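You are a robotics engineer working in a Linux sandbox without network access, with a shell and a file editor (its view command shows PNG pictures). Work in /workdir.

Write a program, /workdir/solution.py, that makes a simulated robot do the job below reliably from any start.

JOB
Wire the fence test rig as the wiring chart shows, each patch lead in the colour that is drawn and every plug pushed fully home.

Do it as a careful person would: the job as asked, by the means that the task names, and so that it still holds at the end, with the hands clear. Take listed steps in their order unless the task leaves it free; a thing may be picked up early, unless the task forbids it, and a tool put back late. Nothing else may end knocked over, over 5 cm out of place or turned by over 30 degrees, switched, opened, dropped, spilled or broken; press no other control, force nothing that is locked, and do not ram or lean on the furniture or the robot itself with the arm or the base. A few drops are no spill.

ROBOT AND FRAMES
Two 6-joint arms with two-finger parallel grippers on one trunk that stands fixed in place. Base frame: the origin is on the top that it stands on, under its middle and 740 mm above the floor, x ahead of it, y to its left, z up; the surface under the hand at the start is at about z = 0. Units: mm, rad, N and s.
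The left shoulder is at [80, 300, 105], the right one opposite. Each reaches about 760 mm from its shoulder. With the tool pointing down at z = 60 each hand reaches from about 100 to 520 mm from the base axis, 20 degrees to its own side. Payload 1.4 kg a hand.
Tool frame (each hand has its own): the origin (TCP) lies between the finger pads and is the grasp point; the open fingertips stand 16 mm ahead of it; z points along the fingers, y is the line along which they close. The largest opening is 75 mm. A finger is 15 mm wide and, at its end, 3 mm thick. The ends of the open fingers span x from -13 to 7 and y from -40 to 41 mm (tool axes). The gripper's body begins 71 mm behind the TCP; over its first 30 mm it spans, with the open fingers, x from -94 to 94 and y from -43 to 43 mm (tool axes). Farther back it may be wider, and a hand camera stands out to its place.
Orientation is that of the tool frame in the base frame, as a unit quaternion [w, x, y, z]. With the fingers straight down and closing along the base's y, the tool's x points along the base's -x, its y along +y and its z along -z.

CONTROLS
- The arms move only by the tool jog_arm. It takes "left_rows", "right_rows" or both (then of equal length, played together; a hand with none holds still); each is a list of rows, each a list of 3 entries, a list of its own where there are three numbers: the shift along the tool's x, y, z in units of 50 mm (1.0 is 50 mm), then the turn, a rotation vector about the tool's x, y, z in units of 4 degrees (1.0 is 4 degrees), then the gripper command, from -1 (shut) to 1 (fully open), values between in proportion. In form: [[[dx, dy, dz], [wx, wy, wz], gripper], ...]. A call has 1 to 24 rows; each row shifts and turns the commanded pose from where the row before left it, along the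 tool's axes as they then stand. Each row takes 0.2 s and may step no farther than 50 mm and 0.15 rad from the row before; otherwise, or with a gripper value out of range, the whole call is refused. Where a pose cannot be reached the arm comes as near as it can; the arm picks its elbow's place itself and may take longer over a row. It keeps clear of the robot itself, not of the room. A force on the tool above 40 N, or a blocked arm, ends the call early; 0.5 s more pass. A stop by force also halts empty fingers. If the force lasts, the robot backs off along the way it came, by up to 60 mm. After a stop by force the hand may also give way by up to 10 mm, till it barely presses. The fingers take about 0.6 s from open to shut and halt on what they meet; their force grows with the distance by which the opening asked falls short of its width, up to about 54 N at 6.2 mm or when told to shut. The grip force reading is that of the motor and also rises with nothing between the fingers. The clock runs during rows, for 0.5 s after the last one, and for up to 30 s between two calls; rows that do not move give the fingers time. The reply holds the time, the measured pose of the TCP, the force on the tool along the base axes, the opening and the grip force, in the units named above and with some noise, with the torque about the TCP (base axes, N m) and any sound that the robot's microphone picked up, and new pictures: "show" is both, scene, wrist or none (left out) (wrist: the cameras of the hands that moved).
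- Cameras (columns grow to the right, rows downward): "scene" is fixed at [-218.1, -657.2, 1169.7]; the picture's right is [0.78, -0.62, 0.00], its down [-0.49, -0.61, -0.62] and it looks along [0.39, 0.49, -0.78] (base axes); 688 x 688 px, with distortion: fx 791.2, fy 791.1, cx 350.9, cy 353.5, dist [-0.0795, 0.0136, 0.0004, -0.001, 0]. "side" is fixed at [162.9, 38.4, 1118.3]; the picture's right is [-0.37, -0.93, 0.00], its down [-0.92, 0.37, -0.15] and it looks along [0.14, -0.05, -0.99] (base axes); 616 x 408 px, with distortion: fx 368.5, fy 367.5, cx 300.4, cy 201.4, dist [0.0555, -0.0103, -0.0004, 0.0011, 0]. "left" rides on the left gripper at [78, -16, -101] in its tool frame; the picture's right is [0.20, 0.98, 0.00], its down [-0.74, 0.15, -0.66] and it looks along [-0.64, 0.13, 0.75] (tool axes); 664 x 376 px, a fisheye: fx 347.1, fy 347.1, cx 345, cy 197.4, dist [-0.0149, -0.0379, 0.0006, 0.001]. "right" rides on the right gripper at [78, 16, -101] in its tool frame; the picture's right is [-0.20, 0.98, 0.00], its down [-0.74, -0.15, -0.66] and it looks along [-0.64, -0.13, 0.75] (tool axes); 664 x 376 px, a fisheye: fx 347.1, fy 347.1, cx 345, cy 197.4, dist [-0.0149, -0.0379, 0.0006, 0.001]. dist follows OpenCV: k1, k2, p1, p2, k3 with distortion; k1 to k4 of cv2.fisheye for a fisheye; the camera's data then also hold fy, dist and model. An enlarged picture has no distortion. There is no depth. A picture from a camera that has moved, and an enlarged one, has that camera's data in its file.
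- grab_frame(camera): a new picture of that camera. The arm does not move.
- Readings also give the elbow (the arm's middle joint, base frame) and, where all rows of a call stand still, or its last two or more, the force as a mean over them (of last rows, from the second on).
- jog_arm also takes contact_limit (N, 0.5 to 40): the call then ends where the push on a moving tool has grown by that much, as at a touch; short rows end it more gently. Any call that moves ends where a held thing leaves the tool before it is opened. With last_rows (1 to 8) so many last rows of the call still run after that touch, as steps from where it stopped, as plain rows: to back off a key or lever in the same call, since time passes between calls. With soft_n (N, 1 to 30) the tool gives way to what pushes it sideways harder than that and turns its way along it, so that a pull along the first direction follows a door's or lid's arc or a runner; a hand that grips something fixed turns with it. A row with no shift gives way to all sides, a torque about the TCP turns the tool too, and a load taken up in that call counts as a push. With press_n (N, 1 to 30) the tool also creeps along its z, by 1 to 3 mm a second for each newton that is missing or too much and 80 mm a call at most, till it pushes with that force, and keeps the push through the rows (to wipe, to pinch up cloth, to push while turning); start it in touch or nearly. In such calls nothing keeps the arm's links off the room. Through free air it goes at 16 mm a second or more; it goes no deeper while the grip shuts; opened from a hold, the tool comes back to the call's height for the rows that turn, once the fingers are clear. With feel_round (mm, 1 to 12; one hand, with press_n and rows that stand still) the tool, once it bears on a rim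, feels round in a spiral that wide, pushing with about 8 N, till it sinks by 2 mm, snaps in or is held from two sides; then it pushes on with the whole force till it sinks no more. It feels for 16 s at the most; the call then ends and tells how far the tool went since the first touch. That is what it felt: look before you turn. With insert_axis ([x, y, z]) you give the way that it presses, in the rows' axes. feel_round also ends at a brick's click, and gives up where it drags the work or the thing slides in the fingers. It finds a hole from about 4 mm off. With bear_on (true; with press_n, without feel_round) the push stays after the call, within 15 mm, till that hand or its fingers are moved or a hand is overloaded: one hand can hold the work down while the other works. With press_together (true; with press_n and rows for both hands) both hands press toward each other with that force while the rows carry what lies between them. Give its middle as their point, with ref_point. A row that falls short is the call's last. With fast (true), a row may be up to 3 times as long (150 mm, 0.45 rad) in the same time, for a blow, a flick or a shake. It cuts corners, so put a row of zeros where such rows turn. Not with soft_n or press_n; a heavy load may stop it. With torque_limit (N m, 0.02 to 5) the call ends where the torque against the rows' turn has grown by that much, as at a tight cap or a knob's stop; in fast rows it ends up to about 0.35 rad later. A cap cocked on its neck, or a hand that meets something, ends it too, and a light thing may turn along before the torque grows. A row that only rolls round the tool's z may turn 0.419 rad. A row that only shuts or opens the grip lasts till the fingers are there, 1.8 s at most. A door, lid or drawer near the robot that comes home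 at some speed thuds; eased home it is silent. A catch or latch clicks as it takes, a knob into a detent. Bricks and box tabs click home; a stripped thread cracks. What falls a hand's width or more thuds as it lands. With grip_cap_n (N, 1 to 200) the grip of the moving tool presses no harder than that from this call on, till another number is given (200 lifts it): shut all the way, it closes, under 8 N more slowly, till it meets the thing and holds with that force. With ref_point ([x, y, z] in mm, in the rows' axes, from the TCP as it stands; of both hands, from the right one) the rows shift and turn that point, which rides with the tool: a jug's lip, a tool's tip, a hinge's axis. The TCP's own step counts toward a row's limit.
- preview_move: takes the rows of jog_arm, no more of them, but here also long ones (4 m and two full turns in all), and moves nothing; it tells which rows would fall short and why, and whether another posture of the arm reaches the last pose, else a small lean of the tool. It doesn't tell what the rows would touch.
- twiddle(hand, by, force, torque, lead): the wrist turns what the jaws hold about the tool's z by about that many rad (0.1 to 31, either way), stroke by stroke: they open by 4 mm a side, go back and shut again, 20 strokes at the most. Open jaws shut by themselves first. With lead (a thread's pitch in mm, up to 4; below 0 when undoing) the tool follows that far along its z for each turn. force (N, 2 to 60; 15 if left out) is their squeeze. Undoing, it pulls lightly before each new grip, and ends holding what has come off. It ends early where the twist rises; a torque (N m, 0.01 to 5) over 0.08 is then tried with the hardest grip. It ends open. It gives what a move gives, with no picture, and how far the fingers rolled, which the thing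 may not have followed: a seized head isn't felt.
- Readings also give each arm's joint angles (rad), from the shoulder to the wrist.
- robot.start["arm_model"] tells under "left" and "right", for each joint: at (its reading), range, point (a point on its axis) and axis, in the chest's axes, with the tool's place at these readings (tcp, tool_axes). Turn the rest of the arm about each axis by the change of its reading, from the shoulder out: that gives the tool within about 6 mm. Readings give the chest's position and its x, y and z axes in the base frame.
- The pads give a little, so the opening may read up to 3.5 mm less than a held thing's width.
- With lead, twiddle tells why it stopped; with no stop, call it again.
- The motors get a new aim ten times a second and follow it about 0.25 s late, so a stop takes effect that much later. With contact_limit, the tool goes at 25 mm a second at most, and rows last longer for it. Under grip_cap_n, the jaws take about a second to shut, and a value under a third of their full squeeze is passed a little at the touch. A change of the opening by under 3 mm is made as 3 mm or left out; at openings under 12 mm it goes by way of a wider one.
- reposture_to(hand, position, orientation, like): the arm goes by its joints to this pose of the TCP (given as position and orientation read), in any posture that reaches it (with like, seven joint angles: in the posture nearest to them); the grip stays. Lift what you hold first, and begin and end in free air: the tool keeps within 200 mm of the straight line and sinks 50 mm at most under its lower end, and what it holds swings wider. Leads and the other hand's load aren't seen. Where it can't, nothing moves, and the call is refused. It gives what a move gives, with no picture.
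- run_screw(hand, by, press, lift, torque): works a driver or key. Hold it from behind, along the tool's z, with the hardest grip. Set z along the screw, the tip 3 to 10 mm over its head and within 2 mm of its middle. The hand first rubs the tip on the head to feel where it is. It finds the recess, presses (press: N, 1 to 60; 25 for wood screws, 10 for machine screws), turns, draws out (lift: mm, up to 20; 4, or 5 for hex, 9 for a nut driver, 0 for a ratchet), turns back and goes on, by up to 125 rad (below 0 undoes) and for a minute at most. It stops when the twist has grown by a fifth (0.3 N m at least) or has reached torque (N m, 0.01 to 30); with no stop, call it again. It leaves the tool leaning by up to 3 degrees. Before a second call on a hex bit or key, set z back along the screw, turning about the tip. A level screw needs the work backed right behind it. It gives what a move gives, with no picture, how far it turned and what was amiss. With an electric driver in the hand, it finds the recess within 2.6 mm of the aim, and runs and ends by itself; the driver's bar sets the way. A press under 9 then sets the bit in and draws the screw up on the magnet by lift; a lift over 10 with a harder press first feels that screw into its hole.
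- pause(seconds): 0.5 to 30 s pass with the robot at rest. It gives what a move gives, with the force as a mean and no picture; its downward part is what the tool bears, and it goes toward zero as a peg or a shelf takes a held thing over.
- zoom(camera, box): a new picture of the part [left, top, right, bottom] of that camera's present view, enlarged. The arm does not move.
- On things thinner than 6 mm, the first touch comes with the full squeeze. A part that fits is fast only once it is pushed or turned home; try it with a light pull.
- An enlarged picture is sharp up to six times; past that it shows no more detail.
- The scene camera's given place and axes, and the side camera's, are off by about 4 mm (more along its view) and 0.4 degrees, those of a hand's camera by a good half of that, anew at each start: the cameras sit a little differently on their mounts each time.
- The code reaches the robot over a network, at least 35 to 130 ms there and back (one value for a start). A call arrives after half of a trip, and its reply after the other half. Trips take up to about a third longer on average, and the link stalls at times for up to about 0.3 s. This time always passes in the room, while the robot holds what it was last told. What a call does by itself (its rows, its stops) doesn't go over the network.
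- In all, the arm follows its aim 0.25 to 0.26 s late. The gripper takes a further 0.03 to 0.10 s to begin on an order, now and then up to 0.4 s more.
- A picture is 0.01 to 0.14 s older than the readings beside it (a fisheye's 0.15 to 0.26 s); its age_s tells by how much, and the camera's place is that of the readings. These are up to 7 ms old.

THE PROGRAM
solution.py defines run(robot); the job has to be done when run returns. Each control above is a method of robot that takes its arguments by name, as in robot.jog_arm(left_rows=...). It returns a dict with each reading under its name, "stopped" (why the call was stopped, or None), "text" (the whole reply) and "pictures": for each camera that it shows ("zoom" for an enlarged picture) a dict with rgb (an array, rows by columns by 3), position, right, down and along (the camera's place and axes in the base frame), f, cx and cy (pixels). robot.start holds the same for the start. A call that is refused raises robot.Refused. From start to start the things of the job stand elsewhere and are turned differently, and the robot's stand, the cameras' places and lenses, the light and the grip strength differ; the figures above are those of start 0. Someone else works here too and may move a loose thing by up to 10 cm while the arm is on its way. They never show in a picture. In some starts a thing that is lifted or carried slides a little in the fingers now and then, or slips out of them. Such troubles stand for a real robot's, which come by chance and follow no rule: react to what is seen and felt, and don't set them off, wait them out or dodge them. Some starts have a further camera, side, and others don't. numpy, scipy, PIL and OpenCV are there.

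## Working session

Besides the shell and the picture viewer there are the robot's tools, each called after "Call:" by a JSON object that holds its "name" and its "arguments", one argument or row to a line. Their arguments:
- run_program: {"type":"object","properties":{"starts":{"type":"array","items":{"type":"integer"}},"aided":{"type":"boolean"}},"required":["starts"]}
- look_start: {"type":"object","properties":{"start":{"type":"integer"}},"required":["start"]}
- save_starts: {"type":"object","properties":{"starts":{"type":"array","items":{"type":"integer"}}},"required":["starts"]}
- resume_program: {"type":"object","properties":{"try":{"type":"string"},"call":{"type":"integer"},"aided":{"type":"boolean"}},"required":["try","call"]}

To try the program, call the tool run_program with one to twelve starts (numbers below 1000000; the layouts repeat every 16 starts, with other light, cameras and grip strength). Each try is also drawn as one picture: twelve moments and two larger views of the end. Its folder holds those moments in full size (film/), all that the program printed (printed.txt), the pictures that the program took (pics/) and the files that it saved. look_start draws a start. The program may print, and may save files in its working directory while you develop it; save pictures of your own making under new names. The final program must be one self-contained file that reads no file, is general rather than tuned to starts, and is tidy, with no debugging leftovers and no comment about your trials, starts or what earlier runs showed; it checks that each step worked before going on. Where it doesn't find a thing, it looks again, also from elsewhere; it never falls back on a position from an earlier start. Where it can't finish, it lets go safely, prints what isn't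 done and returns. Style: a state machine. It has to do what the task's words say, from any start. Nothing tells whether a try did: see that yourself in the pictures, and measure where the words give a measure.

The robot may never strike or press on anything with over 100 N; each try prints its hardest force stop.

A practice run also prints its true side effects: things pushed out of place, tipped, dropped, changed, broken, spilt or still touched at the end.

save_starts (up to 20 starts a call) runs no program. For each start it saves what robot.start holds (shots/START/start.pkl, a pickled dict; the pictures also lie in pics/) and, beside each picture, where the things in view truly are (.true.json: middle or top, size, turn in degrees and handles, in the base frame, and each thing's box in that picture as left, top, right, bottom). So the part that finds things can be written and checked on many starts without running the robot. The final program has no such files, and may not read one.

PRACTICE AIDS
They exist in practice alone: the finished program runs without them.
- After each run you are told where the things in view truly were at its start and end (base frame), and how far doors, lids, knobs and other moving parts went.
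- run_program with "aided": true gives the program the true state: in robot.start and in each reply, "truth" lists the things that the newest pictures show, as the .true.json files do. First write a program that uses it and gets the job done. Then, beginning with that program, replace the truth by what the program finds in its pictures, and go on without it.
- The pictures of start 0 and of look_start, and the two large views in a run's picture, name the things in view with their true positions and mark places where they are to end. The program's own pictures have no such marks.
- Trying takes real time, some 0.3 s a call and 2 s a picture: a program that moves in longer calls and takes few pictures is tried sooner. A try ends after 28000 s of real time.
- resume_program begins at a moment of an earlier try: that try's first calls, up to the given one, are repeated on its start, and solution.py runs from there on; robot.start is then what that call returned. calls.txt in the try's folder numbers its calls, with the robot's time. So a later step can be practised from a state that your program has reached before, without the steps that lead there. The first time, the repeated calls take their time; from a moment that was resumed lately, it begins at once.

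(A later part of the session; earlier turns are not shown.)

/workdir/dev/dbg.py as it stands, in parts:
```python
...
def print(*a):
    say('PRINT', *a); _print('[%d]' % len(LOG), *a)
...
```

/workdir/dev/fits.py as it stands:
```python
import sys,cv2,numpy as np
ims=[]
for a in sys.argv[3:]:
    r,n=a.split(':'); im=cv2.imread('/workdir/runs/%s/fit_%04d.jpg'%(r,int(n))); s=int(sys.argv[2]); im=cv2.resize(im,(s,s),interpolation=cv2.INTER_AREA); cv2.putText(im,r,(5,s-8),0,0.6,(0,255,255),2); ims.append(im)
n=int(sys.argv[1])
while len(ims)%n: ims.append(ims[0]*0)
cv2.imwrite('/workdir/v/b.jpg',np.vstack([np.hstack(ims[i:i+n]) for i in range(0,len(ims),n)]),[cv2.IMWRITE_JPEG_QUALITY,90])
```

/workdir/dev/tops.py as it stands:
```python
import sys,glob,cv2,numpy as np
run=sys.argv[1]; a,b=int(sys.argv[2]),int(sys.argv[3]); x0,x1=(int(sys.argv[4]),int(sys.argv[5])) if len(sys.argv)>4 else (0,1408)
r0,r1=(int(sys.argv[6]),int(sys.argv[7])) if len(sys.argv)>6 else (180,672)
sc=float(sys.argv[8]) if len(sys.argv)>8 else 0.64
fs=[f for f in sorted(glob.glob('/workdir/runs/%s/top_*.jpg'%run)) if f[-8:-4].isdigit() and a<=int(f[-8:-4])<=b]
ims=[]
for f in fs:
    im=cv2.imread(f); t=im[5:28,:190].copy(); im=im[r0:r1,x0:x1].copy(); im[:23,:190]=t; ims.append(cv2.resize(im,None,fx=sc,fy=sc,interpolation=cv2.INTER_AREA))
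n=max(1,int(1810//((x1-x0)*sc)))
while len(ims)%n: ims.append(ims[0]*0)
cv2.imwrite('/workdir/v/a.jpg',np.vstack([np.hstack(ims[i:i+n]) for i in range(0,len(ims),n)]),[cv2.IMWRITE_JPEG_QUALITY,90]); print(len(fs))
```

```bash
cd /workdir; awk '/^\[405\]/,/^\[495\]/' runs/020_start12/notes.txt | cut -c1-170 | grep -v "slide err\|settle"; echo; awk '/^\[555\]/,/^\[592\]/' runs/020_start10/notes.txt | cut -c1-170; echo;  awk '/^\[553\]/,/^\[586\]/' runs/020_start9/notes.txt | cut -c1-170 | grep -v "settle"
```

```text
[405] survey -> CHOOSE t=1268 cpu=4.1 calls=6 
[405] choose -> INSPECT t=1268 cpu=10.5 calls=0 MOVE 15: left red end 0 u=-111 hd=173 -> None RELAY u=-36 d=270 hd=49 tilt 0.3 True
[410]   fit 0.42 red [601.1 250.3   6.2] moved [-3.4 -0.7 -0.7] [-0.8  2.   3.7] in hand [ 20.9   0.5 -27.5]
[410]   WIDE
[410]   fit 0.87 red [613.  255.9   8.6] moved [-14.5  -7.7   1.7] [   1.8   -3.6 -166.6] in hand [ 30.5   7.5 -21.4]
[410] inspect -> CHOOSE t=1298 cpu=7.6 calls=5 
[410] choose -> INSPECT t=1298 cpu=4.8 calls=0 MOVE 16: left red end 1 u=-118 hd=6 -> None RELAY u=-115 d=-170 hd=-3 tilt 0.7 False
[415]   fit 0.93 red [613.5 254.4   6.3] moved [ 0.3 -1.5 -1.1] [ 3.4  1.1 -0.2] in hand [ 12.9  -1.8 -33.6]
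[415] inspect -> GRASP t=1328 cpu=1.0 calls=5 
[418]   grip 0.0 12.9 54.9
[418] grasp -> RELAY t=1335 cpu=0.0 calls=3 
[425]   grip 40.0 40.3 0.1
[426] relay -> SURVEY t=1364 cpu=0.5 calls=8 
[429] survey -> CHOOSE t=1372 cpu=1.3 calls=3 
[429] choose -> SURVEY t=1372 cpu=0.7 calls=0 
[444] survey -> CHOOSE t=1409 cpu=7.4 calls=15 
[444] choose -> SURVEY t=1409 cpu=0.7 calls=0 
[492] survey -> CHOOSE t=1556 cpu=27.5 calls=48 
[492] choose -> INSPECT t=1556 cpu=3.4 calls=0 MOVE 17: left red end 0 u=-151 hd=-1 -> None RELAY u=152 d=216 hd=20 tilt 0.7 False
[497]   fit 0.61 red [603.3 293.9   4.4] moved [-3.2  4.4 -2.5] [-4.9 -1.1  4.9] in hand [  6.3   8.6 -42.4]
[497]   WIDE
[497]   fit 0.89 red [598.1 295.2   6.9] moved [-8.5  5.6  0. ] [-5.2  1.  -3.6] in hand [  0.9   9.7 -39.8]
[497] inspect -> GRASP t=1576 cpu=6.3 calls=5 
[500]   grip 0.0 13.5 55.0
[500] grasp -> RELAY t=1589 cpu=0.0 calls=3 
[506]   grip 40.0 39.3 0.1
[507] relay -> SURVEY t=1616 cpu=0.4 calls=7 
[511] survey -> CHOOSE t=1624 cpu=2.2 calls=4 
[511] choose -> INSPECT t=1624 cpu=2.9 calls=0 MOVE 18: right red end 1 u=192 hd=19 -> None RELAY u=273 d=76 hd=20 tilt 0.7 False
[516]   fit 0.43 red [285.3 -32.5  11.5] moved [3.8 6.3 4.6] [ 1.2 -3.2  4.7] in hand [ 12.8   5.9 -32.3]
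[516]   WIDE
[516]   fit 0.93 red [283.9 -31.6  12.6] moved [2.7 7.6 5.7] [ 2.3  0.6 -1.4] in hand [ 11.7   7.2 -31.1]
[516] inspect -> GRASP t=1643 cpu=5.5 calls=5 
[519]   grip 0.0 13.5 54.6
[519] grasp -> RELAY t=1655 cpu=0.0 calls=3 
[525]   grip 40.0 39.6 0.1
[526] relay -> SURVEY t=1678 cpu=0.2 calls=7 
[532] survey -> CHOOSE t=1690 cpu=2.0 calls=6 
[532] choose -> INSPECT t=1690 cpu=1.8 calls=0 MOVE 19: right red end 1 u=274 hd=28 -> BAT + 
[536]   fit 0.73 red [ 391.3 -123.8    9.9] moved [-1.4  3.5  3. ] [ 0.7  4.1 -2.1] in hand [ 10.9   3.4 -33.2]
[536]   WIDE
[536]   fit 0.90 red [ 387.  -125.6   12. ] moved [-6.1  3.9  5.1] [-0.2  6.8 -2.7] in hand [  6.2   3.9 -31. ]
[536] inspect -> GRASP t=1700 cpu=4.2 calls=4 
[539]   grip 0.0 13.5 55.6
[539] grasp -> AIM t=1710 cpu=0.0 calls=3 
[543]   fit 0.87 red [ 429.2 -144.2   34.5] moved [1.9 0.2 0.7] [-0.8 -0.2  0.3] in hand [13.6  0.2 -9.6]
[543]   ring [0.  0.9 0.8]
[543] aim -> SEEK t=1718 cpu=1.6 calls=4 tip [-9.4 -0.8 -1.4]
[546]   push (10.0, 10.0, 2) [10.5 -3.3  1.7] [-9.26, -1.16, -2.53]
[546] seek -> PRESS t=1729 cpu=0.1 calls=3 tip [10.5 -3.3  1.7]
[547] heard snap
[547]   push (12.0, 26.0, 4) [14.4 -0.6  0.6] None
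[547] press -> RELEASE t=1732 cpu=0.0 calls=1 
[548]   grip 24.0 24.4 0.1
[549]   fit 0.90 red [ 452.6 -144.8   36. ] moved [-0.3 -0.3 -0.1] [ 0.5  0.2 -0. ] in hand [13.2  0.  -9.5]
[550] release -> SURVEY t=1735 cpu=0.4 calls=3 
[554] survey -> CHOOSE t=1746 cpu=1.5 calls=4 
[554] choose -> INSPECT t=1746 cpu=0.9 calls=0 MOVE 20: right red end 0 u=227 hd=29 -> BATTERY + 
[558]   fit 0.89 red [357.4 -77.2  10.8] moved [-2.5  1.9  3.9] [25.8  0.2 -0.5] in hand [  7.6   2.2 -32.8]
[558] inspect -> GRASP t=1756 cpu=0.6 calls=4 
[561]   grip 0.0 13.5 54.9
[561] grasp -> AIM t=1761 cpu=0.0 calls=3 
[565]   fit 0.87 red [435.2  35.9  34.4] moved [-0.2  0.2  0.6] [-18.   -0.4   0. ] in hand [ 11.7   0.2 -10.2]
[565]   ring [0. 0. 0.]
[565] aim -> SEEK t=1772 cpu=2.5 calls=4 tip [-11.2   0.1  -0.6]
[568]   push (10.0, 10.0, 2) [12.8 -4.   3. ] [-8.94, 1.16, 1.1]
[568] seek -> PRESS t=1782 cpu=0.1 calls=3 tip [12.8 -4.   3. ]
[569] heard snap
[569]   push (12.0, 26.0, 4) [15.2 -0.1  2.1] None
[569] press -> RELEASE t=1785 cpu=0.0 calls=1 
[570]   grip 24.0 24.4 0.0
[571]   fit 0.90 red [461.8  34.2  37.1] moved [ 0.2 -0.4 -0.1] [-0.2 -0.1  0. ] in hand [ 11.7   0.2 -10.2]
[572] release -> SURVEY t=1788 cpu=0.4 calls=3 
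[578] survey -> CHOOSE t=1801 cpu=3.2 calls=6 
[578] choose -> INSPECT t=1801 cpu=1.8 calls=0 MOVE 21: left black end 0 u=12 hd=56 -> None RELAY u=97 d=196 hd=-25 tilt 0.7 False
[583]   fit 0.53 black [323.1 137.8   8.8] moved [-3.7  3.6  1.9] [ 2.7 -6.  -1.9] in hand [  6.6   3.2 -33.2]
[583]   WIDE
[583]   fit 0.85 black [317.4 125.9  13. ] moved [-16.8   1.8   6.1] [ 0.3 -7.7 -1.9] in hand [ -6.5   1.4 -29. ]
[583] inspect -> GRASP t=1820 cpu=5.4 calls=5 
[586]   grip 0.0 13.2 55.3
[586] grasp -> RELAY t=1830 cpu=0.0 calls=3 
[592]   grip 40.0 40.3 0.1
[593] relay -> SURVEY t=1854 cpu=0.3 calls=7 
[601] survey -> CHOOSE t=1871 cpu=3.7 calls=8 
[601] choose -> INSPECT t=1871 cpu=1.3 calls=0 MOVE 22: left black end 1 u=158 hd=-37 -> PV - 
[605]   fit 0.90 black [254.7  -4.   10.9] moved [-0.6  0.2  4. ] [6.2 0.3 0.2] in hand [ 10.9   0.2 -33.5]
[605] inspect -> GRASP t=1882 cpu=0.8 calls=4 
[608]   grip 0.0 13.2 55.2
[608] grasp -> AIM t=1888 cpu=0.0 calls=3 
[613]   fit 0.86 black [ 428.2 -109.9   36.6] moved [-0.2  0.3  1. ] [ 7.2  0.3 -0.3] in hand [12.   0.3 -9.8]
[613]   ring [-0.  -0.3  1.1]
[613] aim -> SEEK t=1901 cpu=2.1 calls=5 tip [-11.8   0.1   0.3]
[616]   push (10.0, 10.0, 2) [14.6  3.8 -0.4] [-11.45, 5.47, -2.89]
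[616] seek -> PRESS t=1911 cpu=0.1 calls=3 tip [14.6  3.8 -0.4]
[617] heard snap
[617]   push (12.0, 26.0, 4) [17.1  2.3 -0.9] None
[617] press -> RELEASE t=1915 cpu=0.0 calls=1 
[618]   grip 24.0 24.4 0.0
[619]   fit 0.90 black [ 457.7 -109.1   35.2] moved [0.5 0.  0.1] [ 0.  -0.1 -0. ] in hand [ 13.8  -1.5 -10.3]
[620] release -> SURVEY t=1918 cpu=0.6 calls=3 
[626] survey -> CHOOSE t=1932 cpu=3.5 calls=6 
[626] choose -> INSPECT t=1932 cpu=0.9 calls=0 MOVE 23: right black end 0 u=106 hd=78 -> SOLAR - 
[632]   fit 0.81 black [290.1  49.4  11.3] moved [3.1 1.6 4.4] [-2.6 -1.8  0.3] in hand [ 13.6   2.7 -32. ]
[632]   WIDE
[632]   fit 0.70 black [287.  36.  10.] moved [-10.6   1.9   3.1] [ 1.8 24.1 -2.4] in hand [ -0.2   2.9 -33.3]
[632] inspect -> GRASP t=1951 cpu=5.7 calls=6 
[635]   grip 0.0 13.5 55.0
[635] grasp -> AIM t=1961 cpu=0.0 calls=3 
[640]   fit 0.89 black [437.6 113.4  39.8] moved [-0.4 -0.   1.6] [-3.5  0.2  0.1] in hand [ 10.8  -0.  -10.5]
[640]   ring [0.  0.3 2.1]
[640] aim -> SEEK t=1972 cpu=1.1 calls=5 tip [-12.2   1.5   2.6]
[643]   push (10.0, 10.0, 2) [15.2 -5.1  0.4] [-10.03, -2.08, -0.58]
[643] seek -> PRESS t=1982 cpu=0.1 calls=3 tip [15.2 -5.1  0.4]
[644] heard snap
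[644]   push (12.0, 26.0, 4) [16.9 -0.1 -0. ] None
[644] press -> RELEASE t=1986 cpu=0.0 calls=1 
[645]   grip 24.0 23.4 0.1
[646]   fit 0.91 black [466.3 110.8  37.4] moved [-0.3 -0.1  0.3] [-0.2 -0.1  0.3] in hand [ 10.4   0.1 -10.4]
[647] release -> SURVEY t=1989 cpu=0.5 calls=3 
[653] survey -> CHOOSE t=2001 cpu=2.6 calls=6 
[653] choose -> INSPECT t=2001 cpu=1.0 calls=0 MOVE 24: left red end 0 u=-166 hd=-5 -> None RELAY u=13 d=148 hd=-25 tilt 0.7 False
[658]   fit 0.93 red [338.8 317.3   9.7] moved [1.  0.5 2.8] [-4.3  0.   1. ] in hand [ 11.1   1.8 -32.7]
[658] inspect -> GRASP t=2016 cpu=0.8 calls=5 
[661]   grip 0.0 13.5 54.8
[661] grasp -> RELAY t=2022 cpu=0.0 calls=3 
[666]   grip 40.0 39.3 0.2
[667] relay -> SURVEY t=2043 cpu=0.3 calls=6 
[673] survey -> CHOOSE t=2055 cpu=2.6 calls=6 
[673] choose -> INSPECT t=2055 cpu=0.4 calls=0 MOVE 25: left red end 1 u=61 hd=-32 -> PV + 
[677]   fit 0.89 red [318.   90.3  10.1] moved [-1.5 -1.1  3.2] [ 0.5  0.1 -0.2] in hand [  7.9  -2.  -34.4]
[677] inspect -> GRASP t=2064 cpu=0.7 calls=4 
[680]   grip 0.0 13.5 54.9
[680] grasp -> AIM t=2070 cpu=0.0 calls=3 
[684]   fit 0.83 red [430.7 -76.1  38.8] moved [-0.5  0.3  1. ] [-0.3  0.1 -0.5] in hand [ 9.8  0.3 -9.8]
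[684]   ring [0.1 1.3 0. ]
[684] aim -> SEEK t=2080 cpu=2.1 calls=4 tip [-10.8  -1.7   3.8]
[687]   push (10.0, 10.0, 2) [14.2  2.2  1. ] [-10.33, 2.37, -0.58]
[687] seek -> PRESS t=2090 cpu=0.1 calls=3 tip [14.2  2.2  1. ]
[688] heard snap
[688]   push (12.0, 26.0, 4) [15.9 -0.6  0.4] None
[688] press -> RELEASE t=2093 cpu=0.0 calls=1 
[689]   grip 24.0 24.4 0.0
[690]   fit 0.89 red [458.1 -76.   35.3] moved [ 0.7  0.6 -0. ] [ 0.2 -0.3  0. ] in hand [10.   0.4 -9.8]
[691] release -> SURVEY t=2097 cpu=0.4 calls=3 
[697] survey -> CHOOSE t=2106 cpu=2.1 calls=6 
[697] choose -> INSPECT t=2106 cpu=0.4 calls=0 MOVE 26: left red end 0 u=8 hd=61 -> SOLAR + 
[701]   fit 0.92 red [360.6 138.   10.1] moved [-4.4  0.8  3.2] [-8.6 -0.7 -0. ] in hand [  7.3   0.1 -32.3]
[701] inspect -> GRASP t=2116 cpu=0.7 calls=4 
[704]   grip 0.0 13.2 54.9
[704] grasp -> AIM t=2122 cpu=0.0 calls=3 
[708]   fit 0.88 red [440.6 146.3  36.4] moved [-0.2  0.5  1.1] [-12.1  -0.2   0. ] in hand [ 10.9   0.5 -10. ]
[708]   ring [-0.  -0.2  0.3]
[708] aim -> SEEK t=2133 cpu=1.7 calls=4 tip [-10.6   0.8   1.2]
[711]   push (10.0, 10.0, 2) [11.9  2.9  1.7] [-11.78, 1.62, -0.31]
[711] seek -> PRESS t=2142 cpu=0.1 calls=3 tip [11.9  2.9  1.7]
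[712] heard snap
[712]   push (12.0, 26.0, 4) [14.9  0.7  0.3] None
[712] press -> RELEASE t=2146 cpu=0.0 calls=1 
[713]   grip 24.0 24.1 0.1
[714]   fit 0.88 red [465.  144.7  35.8] moved [-1.1 -0.5  0.1] [-0.6  0.5  0.2] in hand [ 9.8  0.1 -9.9]
[715] release -> CHOOSE t=2149 cpu=0.4 calls=3 
[715] choose -> CHECK t=2149 cpu=0.0 calls=0 
[718]   fit 0.76 red [ 449.2 -211.6   35.5] moved [-1.4  1.4  0.5] [-4.3 -2.3 -0.5] in hand [ 90.7  79.7 -50. ]
[718]   fit 0.70 black [ 448.2 -245.3   35.1] moved [-0.9  1.7  0.1] [-6.7 -2.1 -0.1] in hand [ 91.9  46.  -50.1]
[719]   fit 0.78 black [ 445.2 -324.    35.1] moved [-0.5  1.9  0.1] [ 0.  -2.7  0.9] in hand [ 93.4 -32.8 -50. ]
[719]   fit 0.78 red [ 443.9 -358.    35. ] moved [-0.3  1.9 -0. ] [-3.4 -1.2  1.4] in hand [ 94.  -66.8 -50.1]
[719] check -> RESEAT t=2156 cpu=1.4 calls=4 
[719] reseat -> CHOOSE t=2156 cpu=0.0 calls=0 
[719] choose -> FINISH t=2156 cpu=0.0 calls=0 
[720] PRINT The rig is wired as the chart shows.
[720]    left [ 0.8 -0.8 -0.  -2.1 -3.   2.3] [ 0.7 -0.  -0. ] [-0.6  1.7  3. ] [0.2 0.3 0. ] [-5.9]
[720]    right [-3.1  0.1  0.   3.5 -2.3 -5. ] [0.5 0.1 0.1] [-1.7 -1.2  0.5] [ 0.   0.1 -0.1] [-3.8]
[720] finish -> DONE t=2161 cpu=0.1 calls=1 [479.7 144.   -2.5] tips 4 posts 92 sightings [9, 7, 5, 6, 2, 8, 2, 2, 3, 4, 12, 7, 3, 9, 5, 8, 9, 11, 6, 4, 8, 5, 7, 3, 6, 5,
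[720] real 4448 s

[555] survey -> CHOOSE t=1652 cpu=3.0 calls=7 
[555] choose -> INSPECT t=1652 cpu=0.4 calls=0 MOVE 22: left red end 1 u=116 hd=-36 -> PV + 
[558]   settle err [ 0.4 -0.6  0.8] fric [2.6 5.9 4.  4.5 5.  4.4]
[559]   fit 0.81 red [305.2 249.    9.4] moved [-1.3  4.6  2.5] [ 2.2 -2.5 -0.7] in hand [  9.    4.7 -35. ]
[559]   WIDE
[559]   fit 0.87 red [303.8 249.8  10.4] moved [-3.   4.4  3.5] [ 2.9 -0.2 -0.5] in hand [  7.4   4.5 -34.1]
[559] inspect -> GRASP t=1662 cpu=3.1 calls=4 
[560]   slide err [-1.2 -0.  -0.9] [-0.1  0.2  0. ] tipz 21.2
[561]   slide err [-1.5  0.6  1.7] [ 0.1  0.4 -0. ] tipz 4.7
[562]   grip 0.0 13.3 58.4
[562] grasp -> AIM t=1670 cpu=0.0 calls=3 
[565]   settle err [-3.7 16.2 -5.7] fric [2.2 5.7 3.9 4.7 4.4 2.4]
[566]   fit 0.83 red [426.6 155.4  30.4] moved [-1.   0.4  1.3] [ 7.   0.6 -0.2] in hand [ 11.7   0.4 -10.1]
[566]   ring [-0.  -4.6  1. ]
[566] aim -> AIM t=1679 cpu=1.4 calls=4 tip [-15.   23.3  -6.3]
[567]   slide err [ -2.4 -10.9   2.4] [-1.8  0.2 -1.6] tipz 32.6
[569]   settle err [ -0.2 -11.3   2.4] fric [4.  5.7 4.6 7.1 7.6 2.7]
[570]   fit 0.85 red [430.8 121.   38.4] moved [-0.5 -0.1  0.1] [-0.  -0.3  0.1] in hand [ 11.2   0.3 -10. ]
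[570]   ring [-0.  -3.7  0.8]
[570] aim -> AIM t=1686 cpu=0.5 calls=4 tip [-10.6 -13.8   2.8]
[571]   slide err [ 0.9 -8.9  3. ] [-1.8 -0.6 -1.1] tipz 33.0
[573]   settle err [  2.2 -10.2   3.9] fric [3.7 5.1 3.1 5.  7.7 4.5]
[574]   fit 0.86 red [432.  123.2  40.3] moved [-1.6 -0.1  0.5] [0.4 0.6 0.1] in hand [ 9.6  0.2 -9.5]
[574]   ring [-0.  -2.8  0.8]
[574] aim -> AIM t=1692 cpu=0.4 calls=4 tip [ -9.3 -12.4   4.5]
[575]   slide err [ 2.7 -7.6  3.7] [-1.4 -0.6 -0.9] tipz 33.1
[577]   settle err [ 1.1 -7.6  1.7] fric [3.8 4.5 3.  4.4 7.7 4.5]
[578]   fit 0.87 red [433.5 127.2  37.3] moved [ 0.9  0.1 -0.3] [-0.1 -0.5 -0.2] in hand [10.5  0.3 -9.7]
[578]   ring [-0.  -2.   0.6]
[578] aim -> AIM t=1698 cpu=0.5 calls=4 tip [-7.9 -9.3  2.1]
[579]   slide err [ 1.8 -3.   1.1] [-0.6 -0.5 -0.1] tipz 30.6
[581]   settle err [ 1.1 -3.4  0.6] fric [3.3 4.6 3.5 4.  4.4 4.5]
[582]   fit 0.88 red [432.8 132.4  36.1] moved [ 0.3  0.1 -0.1] [0.1 0.  0. ] in hand [10.8  0.4 -9.9]
[582]   ring [-0.  -1.1  0.8]
[582] aim -> SEEK t=1704 cpu=0.5 calls=4 tip [-8.5 -4.3  0.4]
[585]   push (10.0, 10.0, 2) [12.1  3.   1.4] [-11.36, 1.79, -1.97]
[585] seek -> PRESS t=1714 cpu=0.1 calls=3 tip [12.1  3.   1.4]
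[586] heard snap
[586]   push (12.0, 26.0, 4) [15.2 -0.   0.1] None
[586] press -> RELEASE t=1717 cpu=0.0 calls=1 
[587]   grip 24.0 24.2 0.0
[588]   fit 0.88 red [456.  136.   35.8] moved [-0.7 -0.5  0.3] [0.6 0.2 0. ] in hand [12.4 -1.7 -8.4]
[589]   slide err [-3.1  2.8 -3.7] [0.5 0.5 0.1] tipz 55.8
[589] release -> SURVEY t=1720 cpu=0.5 calls=3 
[597] survey -> CHOOSE t=1737 cpu=3.7 calls=8 
[597] choose -> INSPECT t=1737 cpu=0.2 calls=0 MOVE 23: left red end 0 u=7 hd=68 -> SOLAR + 
[600]   settle err [-0.8 -0.9 -0.8] fric [3.7 4.7 7.8 8.8 4.2 7. ]
[601]   fit 0.88 red [342.1 346.7  10.1] moved [-6.6 -1.3  3.2] [-7.8  0.  -0.4] in hand [  5.5  -1.8 -32.8]
[601] inspect -> GRASP t=1747 cpu=0.7 calls=4 
[602]   slide err [ 2.6  0.5 -0.1] [-0.  -0.4  0.5] tipz 21.7
[603]   slide err [ 1.5 -0.4  1.2] [-0.1 -0.1 -0.2] tipz 4.0
[604]   grip 0.0 13.5 58.1
[604] grasp -> AIM t=1753 cpu=0.0 calls=3 
[607]   settle err [ 0.6 -0.6  0.3] fric [2.5 4.4 4.5 5.3 3.2 4.6]
[608]   fit 0.87 red [433.4 359.6  36.4] moved [0.5 0.4 1.2] [-4.7 -0.6 -0.5] in hand [11.3  0.4 -9.8]
[608]   ring [-0.  -0.1  0.4]
[608] aim -> SEEK t=1764 cpu=2.8 calls=4 tip [-9.  -0.2  1.2]
[611]   push (10.0, 10.0, 2) [13.6 -0.9  1.4] [-10.78, -0.68, -1.76]
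[611] seek -> PRESS t=1774 cpu=0.1 calls=3 tip [13.6 -0.9  1.4]
[612] heard snap
[612]   push (12.0, 26.0, 4) [17.  1.  0.] None
[612] press -> RELEASE t=1777 cpu=0.0 calls=1 
[613]   grip 24.0 24.5 0.0
[614]   fit 0.92 red [458.3 360.5  35.2] moved [-1.1 -0.2  0.3] [0.2 0.3 0.4] in hand [11.3  0.4 -8.8]
[615]   slide err [-1.1 -1.2 -2.2] [-0.1  0.2 -0. ] tipz 56.6
[615] release -> CHOOSE t=1781 cpu=0.5 calls=3 
[615] choose -> CHECK t=1781 cpu=0.0 calls=0 
[618]   fit 0.80 green [ 454.8 -178.3   35.4] moved [-0.3  1.   0.4] [-4.8 -2.8 -0.9] in hand [ 92.4  73.7 -48.5]
[618]   fit 0.76 yellow [ 454.9 -212.1   35.2] moved [-0.   1.2  0.2] [-3.8 -0.4 -0.2] in hand [ 92.9  39.9 -48.4]
[619]   fit 0.76 yellow [ 454.8 -289.    35.4] moved [0.2 1.3 0.4] [-2.8 -0.4  0.1] in hand [ 93.4 -37.  -47.8]
[619]   fit 0.79 green [ 454.4 -323.1   34.9] moved [-0.   1.2 -0.1] [-0.4  1.3 -0. ] in hand [ 93.7 -71.1 -48.2]
[619] check -> RESEAT t=1788 cpu=1.6 calls=4 
[619] reseat -> CHOOSE t=1788 cpu=0.0 calls=0 
[619] choose -> FINISH t=1788 cpu=0.0 calls=0 
[620] PRINT The rig is wired as the chart shows.
[620]    left [-0.3  0.1 -0.3  1.  -2.3 -3.8] [ 0.3 -0.   0.1] [-1.6  1.   2.6] [ 0.3  0.1 -0.1] [-4.7]
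[620]    right [ 0.2  0.4 -0.4  1.8  0.7 -2. ] [ 0.1 -0.1  0.2] [-1.5 -0.7  1.7] [ 0.2  0.  -0.1] [-3.1]
[620] finish -> DONE t=1793 cpu=0.1 calls=1 [470.9 359.6  -0.2] tips 4 posts 110 sightings [9, 8, 7, 7, 6, 10, 4, 8, 6, 6, 10, 10, 8, 4, 6, 10, 5, 4, 5, 6, 6, 3, 6, 6, 4,
[620] real 4031 s
```

```bash
cd /workdir; python dev/tops.py 020_start10 530 620 200 800 130 560 0.75; ls runs/020_start10/film; python dev/fits.py 4 400 020_start10:559 020_start10:566 020_start10:570 020_start10:582 020_start9:568 020_start9:574 020_start12:618 020_start12:718 2>&1 | tail -1; ls runs/020_start9 | grep fit_05 | tr '\n' ' '
```

```text
5
00_0s.png
01_42s.png
02_105s.png
03_162s.png
04_256s.png
05_375s.png
06_625s.png
07_870s.png
08_1075s.png
09_1271s.png
10_1575s.png
11_1793s.png

fit_0502.jpg fit_0508.jpg fit_0520.jpg fit_0539.jpg fit_0558.jpg fit_0565.jpg fit_0574.jpg fit_0578.jpg fit_0584.jpg fit_0594.jpg 
```

View /workdir/v/a.jpg

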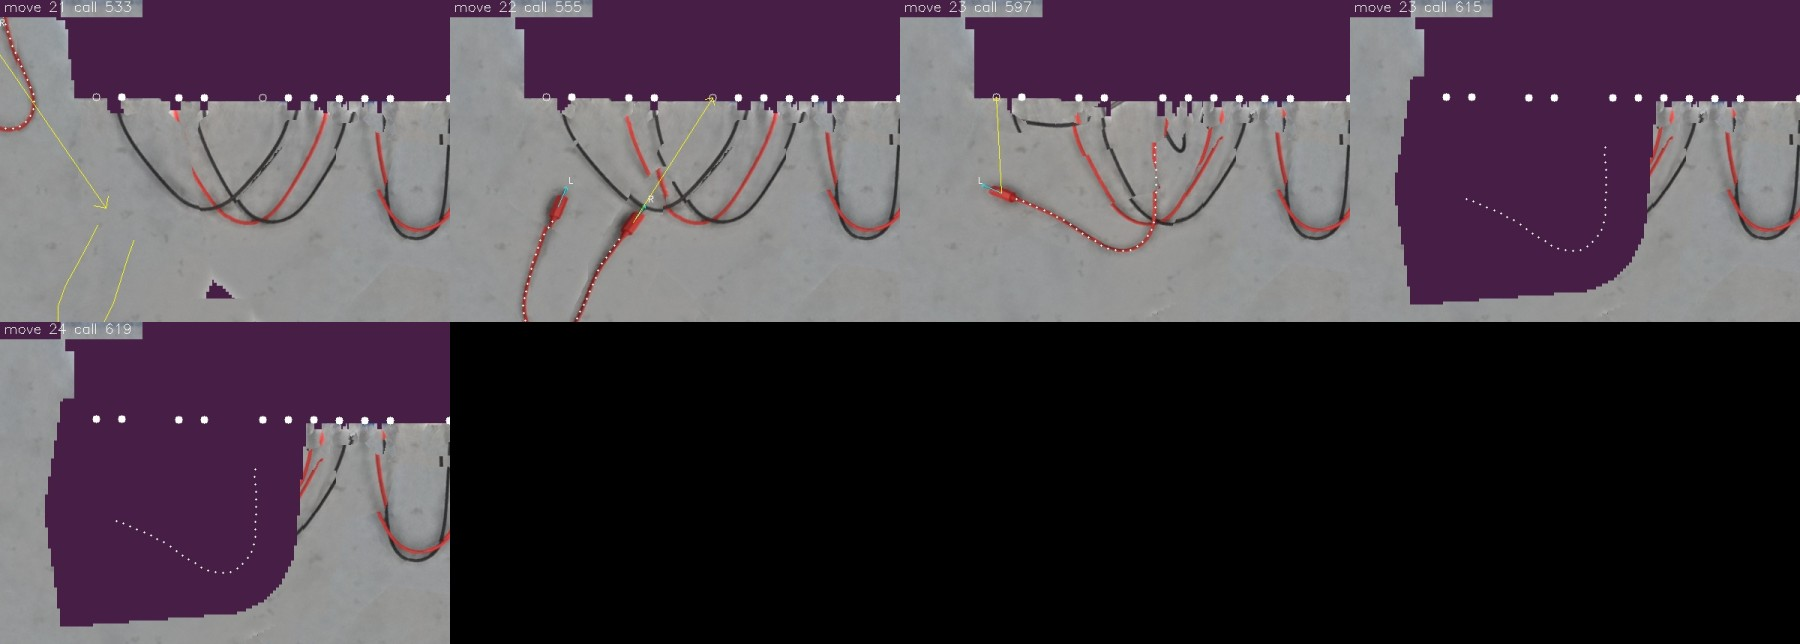

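View /workdir/runs/020_start10/film.png

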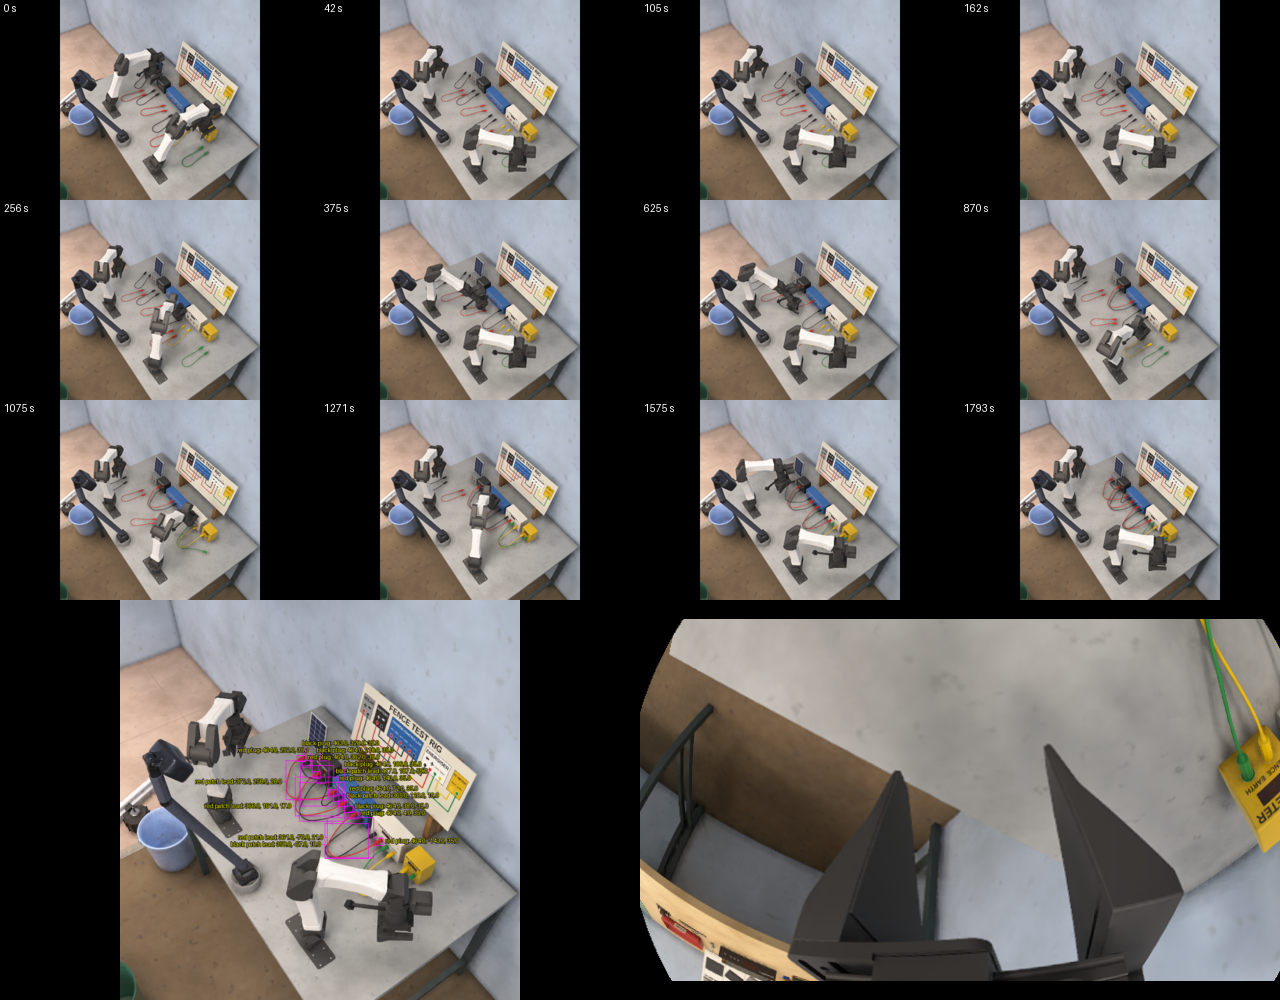

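```bash
cd /workdir; cat > dev/stat.py <<'E'
import sys,glob,re,numpy as np
rows=[]
for f in sorted(sum([glob.glob('/workdir/runs/%s_start*/notes.txt'%b) for b in sys.argv[1:]],[])):
    run=f.split('/')[-2]; fits=[]; snap=False
    for l in open(f):
        m=re.match(r'\[(\d+)\] +fit ([\d.]+) (\w+)',l)
        if m: fits.append((int(m[1]),float(m[2]),m[3],l))
        if 'heard' in l and 'snap' in l: snap=True
        m=re.match(r'\[(\d+)\] (\w+) -> (\w+)',l)
        if m:
            if m[2] in('inspect','aim','release','check') and fits:
                b=max(fits,key=lambda x:x[1]); rows.append((run,m[2],m[3],b[0],b[1],b[2],snap,b[3]))
            if m[2]=='release' and not snap: print('NO SNAP',run,m[1],fits and fits[0][1])
            if m[2] in('release','choose'): snap=False
            fits=[]
for st in('inspect','aim','release'):
    s=np.array([r[4] for r in rows if r[1]==st]); print(st,len(s),np.histogram(s,[0,.5,.6,.65,.7,.75,.8,.85,.9,1])[0])
    print('  low:',' '.join('%s:%d=%.2f%s'%(r[0],r[3],r[4],r[5][0]) for r in rows if r[1]==st and r[4]<0.78))
E
python dev/stat.py 019 020
```

```text
NO SNAP 020_start1 592 0.34
inspect 271 [ 15   8   3   2   5   8  26  90 114]
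  low: 019_start0:118=0.62g 019_start0:397=0.57r 019_start0:509=0.77r 019_start0:551=0.32r 019_start0:581=0.73r 019_start0:625=0.52r 019_start0:705=0.53b 019_start0:713=0.74r 019_start0:813=0.42b 019_start0:823=0.69b 019_start0:872=0.74b 019_start0:889=0.66b 019_start0:911=0.37b 019_start1:311=0.64y 019_start1:439=0.73b 019_start1:526=0.72b 019_start1:568=0.47b 019_start1:578=0.33b 019_start1:588=0.33b 019_start1:598=0.32b 019_start1:641=0.36b 019_start1:651=0.37b 019_start1:661=0.41b 019_start1:671=0.36b 019_start1:681=0.35b 019_start1:691=0.36b 019_start2:448=0.52b 019_start2:482=0.75r 019_start2:616=0.39r 019_start4:447=0.35b 019_start4:455=0.56b 019_start5:150=0.76b 019_start5:417=0.54r 019_start5:427=0.51r 019_start5:437=0.53r 019_start7:176=0.62b 020_start1:558=0.75b
aim 169 [  0   2   5   3   1   1  35 108  14]
  low: 019_start1:360=0.69y 019_start2:278=0.59b 019_start2:300=0.62b 019_start2:431=0.69b 019_start2:466=0.66b 019_start2:599=0.55r 019_start2:700=0.64r 020_start1:565=0.64b 020_start1:573=0.62b 020_start1:577=0.64b 020_start1:585=0.73b
release 154 [  1   0   0   0   0   0   2  50 101]
  low: 020_start1:591=0.34b
```

```bash
cd /workdir; cat dev/collect.py dev/rp.py dev/t.py; ls -la dev/*.pkl; cat dev/w9.py; free -m
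```

```text
"""collect.py RUN : replays a try and stores the inspect views and the moves"""
import sys; sys.path.insert(0,'/workdir/dev')
exec(open('/workdir/dev/rp.py').read())
FITS,MOVES=[],[]
def P(p): return p if isinstance(p,str) else (p.colour,p.position.copy(),p.axes.copy(),p.score)
def hook():
    G=globals()
    def after(p,v,g,*a,**k):
        d=dict(v.__dict__); d['rgb']=v.rgb.astype(np.uint8)
        FITS.append(dict(n=len(LOG),state=CUR[0],view=d if CUR[0] in ('inspect','check','reseat') else None,guess=P(g),result=P(p),rig=job.calibration.values[-3:].copy(),filled=list(job.cell.filled)))
    wrapf(G,'fit_plug',after)
    def chosen(r,s):
        if r in (State.INSPECT,State.TUG):
            m=s.move
            MOVES.append(dict(n=len(LOG),rig=s.calibration.values[-3:].copy(),filled=list(s.cell.filled),leads=[(l.colour,[P(e) for e in l.ends],l.path) for l in s.leads],lead=s.leads.index(m.lead),end=m.end,socket=m.socket,spot=m.spot and P(m.spot),landing=m.landing and [P(e) for e in m.landing.ends],grip=(m.grip.hand,m.grip.tilt,m.grip.backward),tug=m.piece is not None))
    wrapf(Job,'choose',chosen)
run=sys.argv[1]; name=run
t0=time.time(); job=replay(run,10**6)
pickle.dump((FITS,MOVES),open('/workdir/dev/data_%s.pkl'%name,'wb')); sys.stderr.write('%s %d %d %.0f\n'%(name,len(FITS),len(MOVES),time.time()-t0))
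"""offline replay: job = replay('015_start7', n) runs the try's own solution.py on its log up to call n"""
import sys,pickle,time,numpy as np,os
class End(Exception): pass
class Dead:
    class Refused(Exception): pass
    start=None
    def __getattr__(s,n):
        def f(**k): raise End((n,k))
        return f
def replay(run,n,src=None,quiet=True):
    G=sys.modules['__main__'].__dict__
    code=open(src or '/workdir/runs/%s/solution.py'%run).read()
    os.makedirs('/tmp/rp',exist_ok=True); os.chdir('/tmp/rp')
    exec(compile(code,'sol','exec'),G)
    st,L=pickle.load(open('/workdir/runs/%s/log.pkl'%run,'rb'))
    rec=G['Rec'](Dead(),L[:n]); rec.start=st
    job=G['Job'](rec); G['job']=job
    if 'hook' in G: G['hook']()
    try: job.run()
    except End as e: pass
    os.chdir('/workdir')
    return job
import sys,pickle,glob,time
import numpy as np
np.set_printoptions(precision=2, suppress=True, linewidth=190)
for f in sorted(glob.glob('/workdir/src/m*.py')): exec(compile(open(f).read(),f,'exec'))
def load_views(run, st=None):
    L=pickle.load(open(run+'/log.pkl','rb'))
    if st is None: st=L[0][1]
    cal=Calibration(st); V=[]; last=st
    for t,r in L:
        if t=='start': continue
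        if 'left_position' in r: last=r
        for k,c in (r.get('pictures') or {}).items():
            if c['position'][2]>500: continue
            h=min(HANDS,key=lambda h:abs(np.linalg.norm(np.array(c['position'])-last[h+'_position'])-129)+0.01*np.linalg.norm(np.array(c['position'])-last[h+'_position']-orientation(last,h)@cal.mounts[h][0])*100)
            v=View(c,h,{k:read_joints(last,k,cal.chains[k]) for k in HANDS},last[h+'_gripper_width']); v.tag=t; v.truth=r.get('truth'); V.append(cal.place(v))
    return st,cal,V
def bgr(v): return np.clip(v.rgb[...,::-1],0,255).astype(np.uint8).copy()
def sheet(ims,n,path='/workdir/v/a.png'):
    ims=list(ims)
    while len(ims)%n: ims.append(ims[0]*0)
    cv2.imwrite(path,np.vstack([np.hstack(ims[i:i+n]) for i in range(0,len(ims),n)]))

def calib(cal,V):
    for v in V: cal.note(v,find_controller(v))
    cal.guess_rig(); cal.solve(1.5)
    for reach in (10,5,2):
        cal.sightings={}
        for v in V: cal.note(cal.place(v),measure_sockets(v,cal.rig,reach))
        m=cal.solve()
    for v in V: cal.place(v)
    return m
def showcal(cal):
    for h in HANDS:
        a=cal.values[cal._part(h)]; print('  ',h,np.degrees(a[:6]),np.degrees(a[6:9]),a[9:12],np.degrees(a[12:15]),a[15:])
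    print('  rig',cal.rig.origin,np.degrees(cal.rig.heading))
def top_image(b,plugs=(),leads=()):
    im=np.clip(b.rgb[...,::-1]*150,0,255).astype(np.uint8).copy(); im[b.quality==0]=(60,0,60)
    P=lambda p: tuple(int(round(x)) for x in Bench.cell(np.asarray(p)[:2]))
    for l in leads:
        for p in l: cv2.circle(im,P(p),1,(255,255,255),-1)
    for p in plugs:
        cv2.arrowedLine(im,P(p.position),P(p.position+30*level(p.heading)),(255,255,0),1); cv2.putText(im,'%.2f'%p.score,P(p.position+[38,12,0]),0,0.35,(255,255,255),1)
    return im
def draw_fit(v,p,im=None,col=(0,255,255),edges=False):
    im=bgr(v) if im is None else im
    if edges:
        e,_=picture_edges(v,v.focal[0]/np.linalg.norm(p.position-v.origin)); e=e.astype(int); im[e[:,1],e[:,0]]=(255,128,0)
    pl,_,_=plug_edges((v.origin-p.position)@p.axes)
    for x in v.pixels(p.position+pl@p.axes.T):
        if np.isfinite(x).all(): cv2.circle(im,(int(x[0]*16),int(x[1]*16)),36,col,-1,cv2.LINE_AA,4)
    x=v.pixels(p.at(PIN_END))
    if np.isfinite(x).all(): cv2.drawMarker(im,(int(x[0]),int(x[1])),(0,255,0),cv2.MARKER_CROSS,14,1)
    cv2.putText(im,'%.2f'%p.score,(5,22),0,0.8,(0,255,255),2)
    return im
-rw-r--r-- 1 agent agent      714 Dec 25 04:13 dev/cal0.pkl
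-rw-r--r-- 1 agent agent   638678 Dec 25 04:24 dev/caldata.pkl
-rw-r--r-- 1 agent agent 43893299 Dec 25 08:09 dev/data_019_start0.pkl
-rw-r--r-- 1 agent agent 43882137 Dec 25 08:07 dev/data_019_start1.pkl
-rw-r--r-- 1 agent agent 37254619 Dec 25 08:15 dev/data_019_start2.pkl
-rw-r--r-- 1 agent agent 35909996 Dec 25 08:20 dev/data_019_start4.pkl
-rw-r--r-- 1 agent agent 35924160 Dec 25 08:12 dev/data_019_start5.pkl
-rw-r--r-- 1 agent agent 25328180 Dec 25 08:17 dev/data_019_start7.pkl
-rw-r--r-- 1 agent agent  5515610 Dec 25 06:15 dev/first0.pkl
-rw-r--r-- 1 agent agent  5513619 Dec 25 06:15 dev/first1.pkl
-rw-r--r-- 1 agent agent  5513619 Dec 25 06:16 dev/first11.pkl
-rw-r--r-- 1 agent agent  5514524 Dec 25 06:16 dev/first2.pkl
-rw-r--r-- 1 agent agent  5514524 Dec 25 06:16 dev/first3.pkl
-rw-r--r-- 1 agent agent  5514162 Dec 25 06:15 dev/first4.pkl
-rw-r--r-- 1 agent agent  5511628 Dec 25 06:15 dev/first5.pkl
-rw-r--r-- 1 agent agent  5515067 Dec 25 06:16 dev/first7.pkl
-rw-r--r-- 1 agent agent 63727851 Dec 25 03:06 dev/sfm.pkl
-rw-r--r-- 1 agent agent 63596528 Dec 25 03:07 dev/sfm2.pkl
exec(open('/workdir/dev/t.py').read())
def mk(d):
    v=View.__new__(View); v.__dict__.update(d); v.rgb=d['rgb'].astype(np.float32); return v
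for s,ns in ((0,(551,705,813,911,397)),(1,(568,641)),(2,(448,)),(5,(417,)),(7,(506,))):
    F,M=pickle.load(open('/workdir/dev/data_019_start%d.pkl'%s,'rb'))
    for f in F:
        if f['n'] in ns and f['state']=='inspect':
            v=mk(f['view']); g=Plug(*f['guess']); p=search_plug(v,g)
            c=v.pixels(p.position+box_corners((-15,15),(-8.5,8.5),(-8.5,8.5))@p.axes.T); m=np.zeros(v.rgb.shape[:2],np.uint8); cv2.fillConvexPoly(m,cv2.convexHull(c.astype(np.int32)),1)
            bg=np.percentile(v.rgb.reshape(-1,3),70,axis=0); a=blur(m.astype(np.float32),4)[...,None]; v.rgb=(v.rgb*(1-a)+a*(bg+np.random.normal(size=v.rgb.shape)*2)).astype(np.float32)
            q=search_plug(v,g); print(s,f['n'],'%.2f absent %.2f'%(p.score,q.score),shows_colour(v,q),(q.position-g.position).round())
               total        used        free      shared  buff/cache   available
Mem:            3984         368        3247          13         605        3616
Swap:              0           0           0
```

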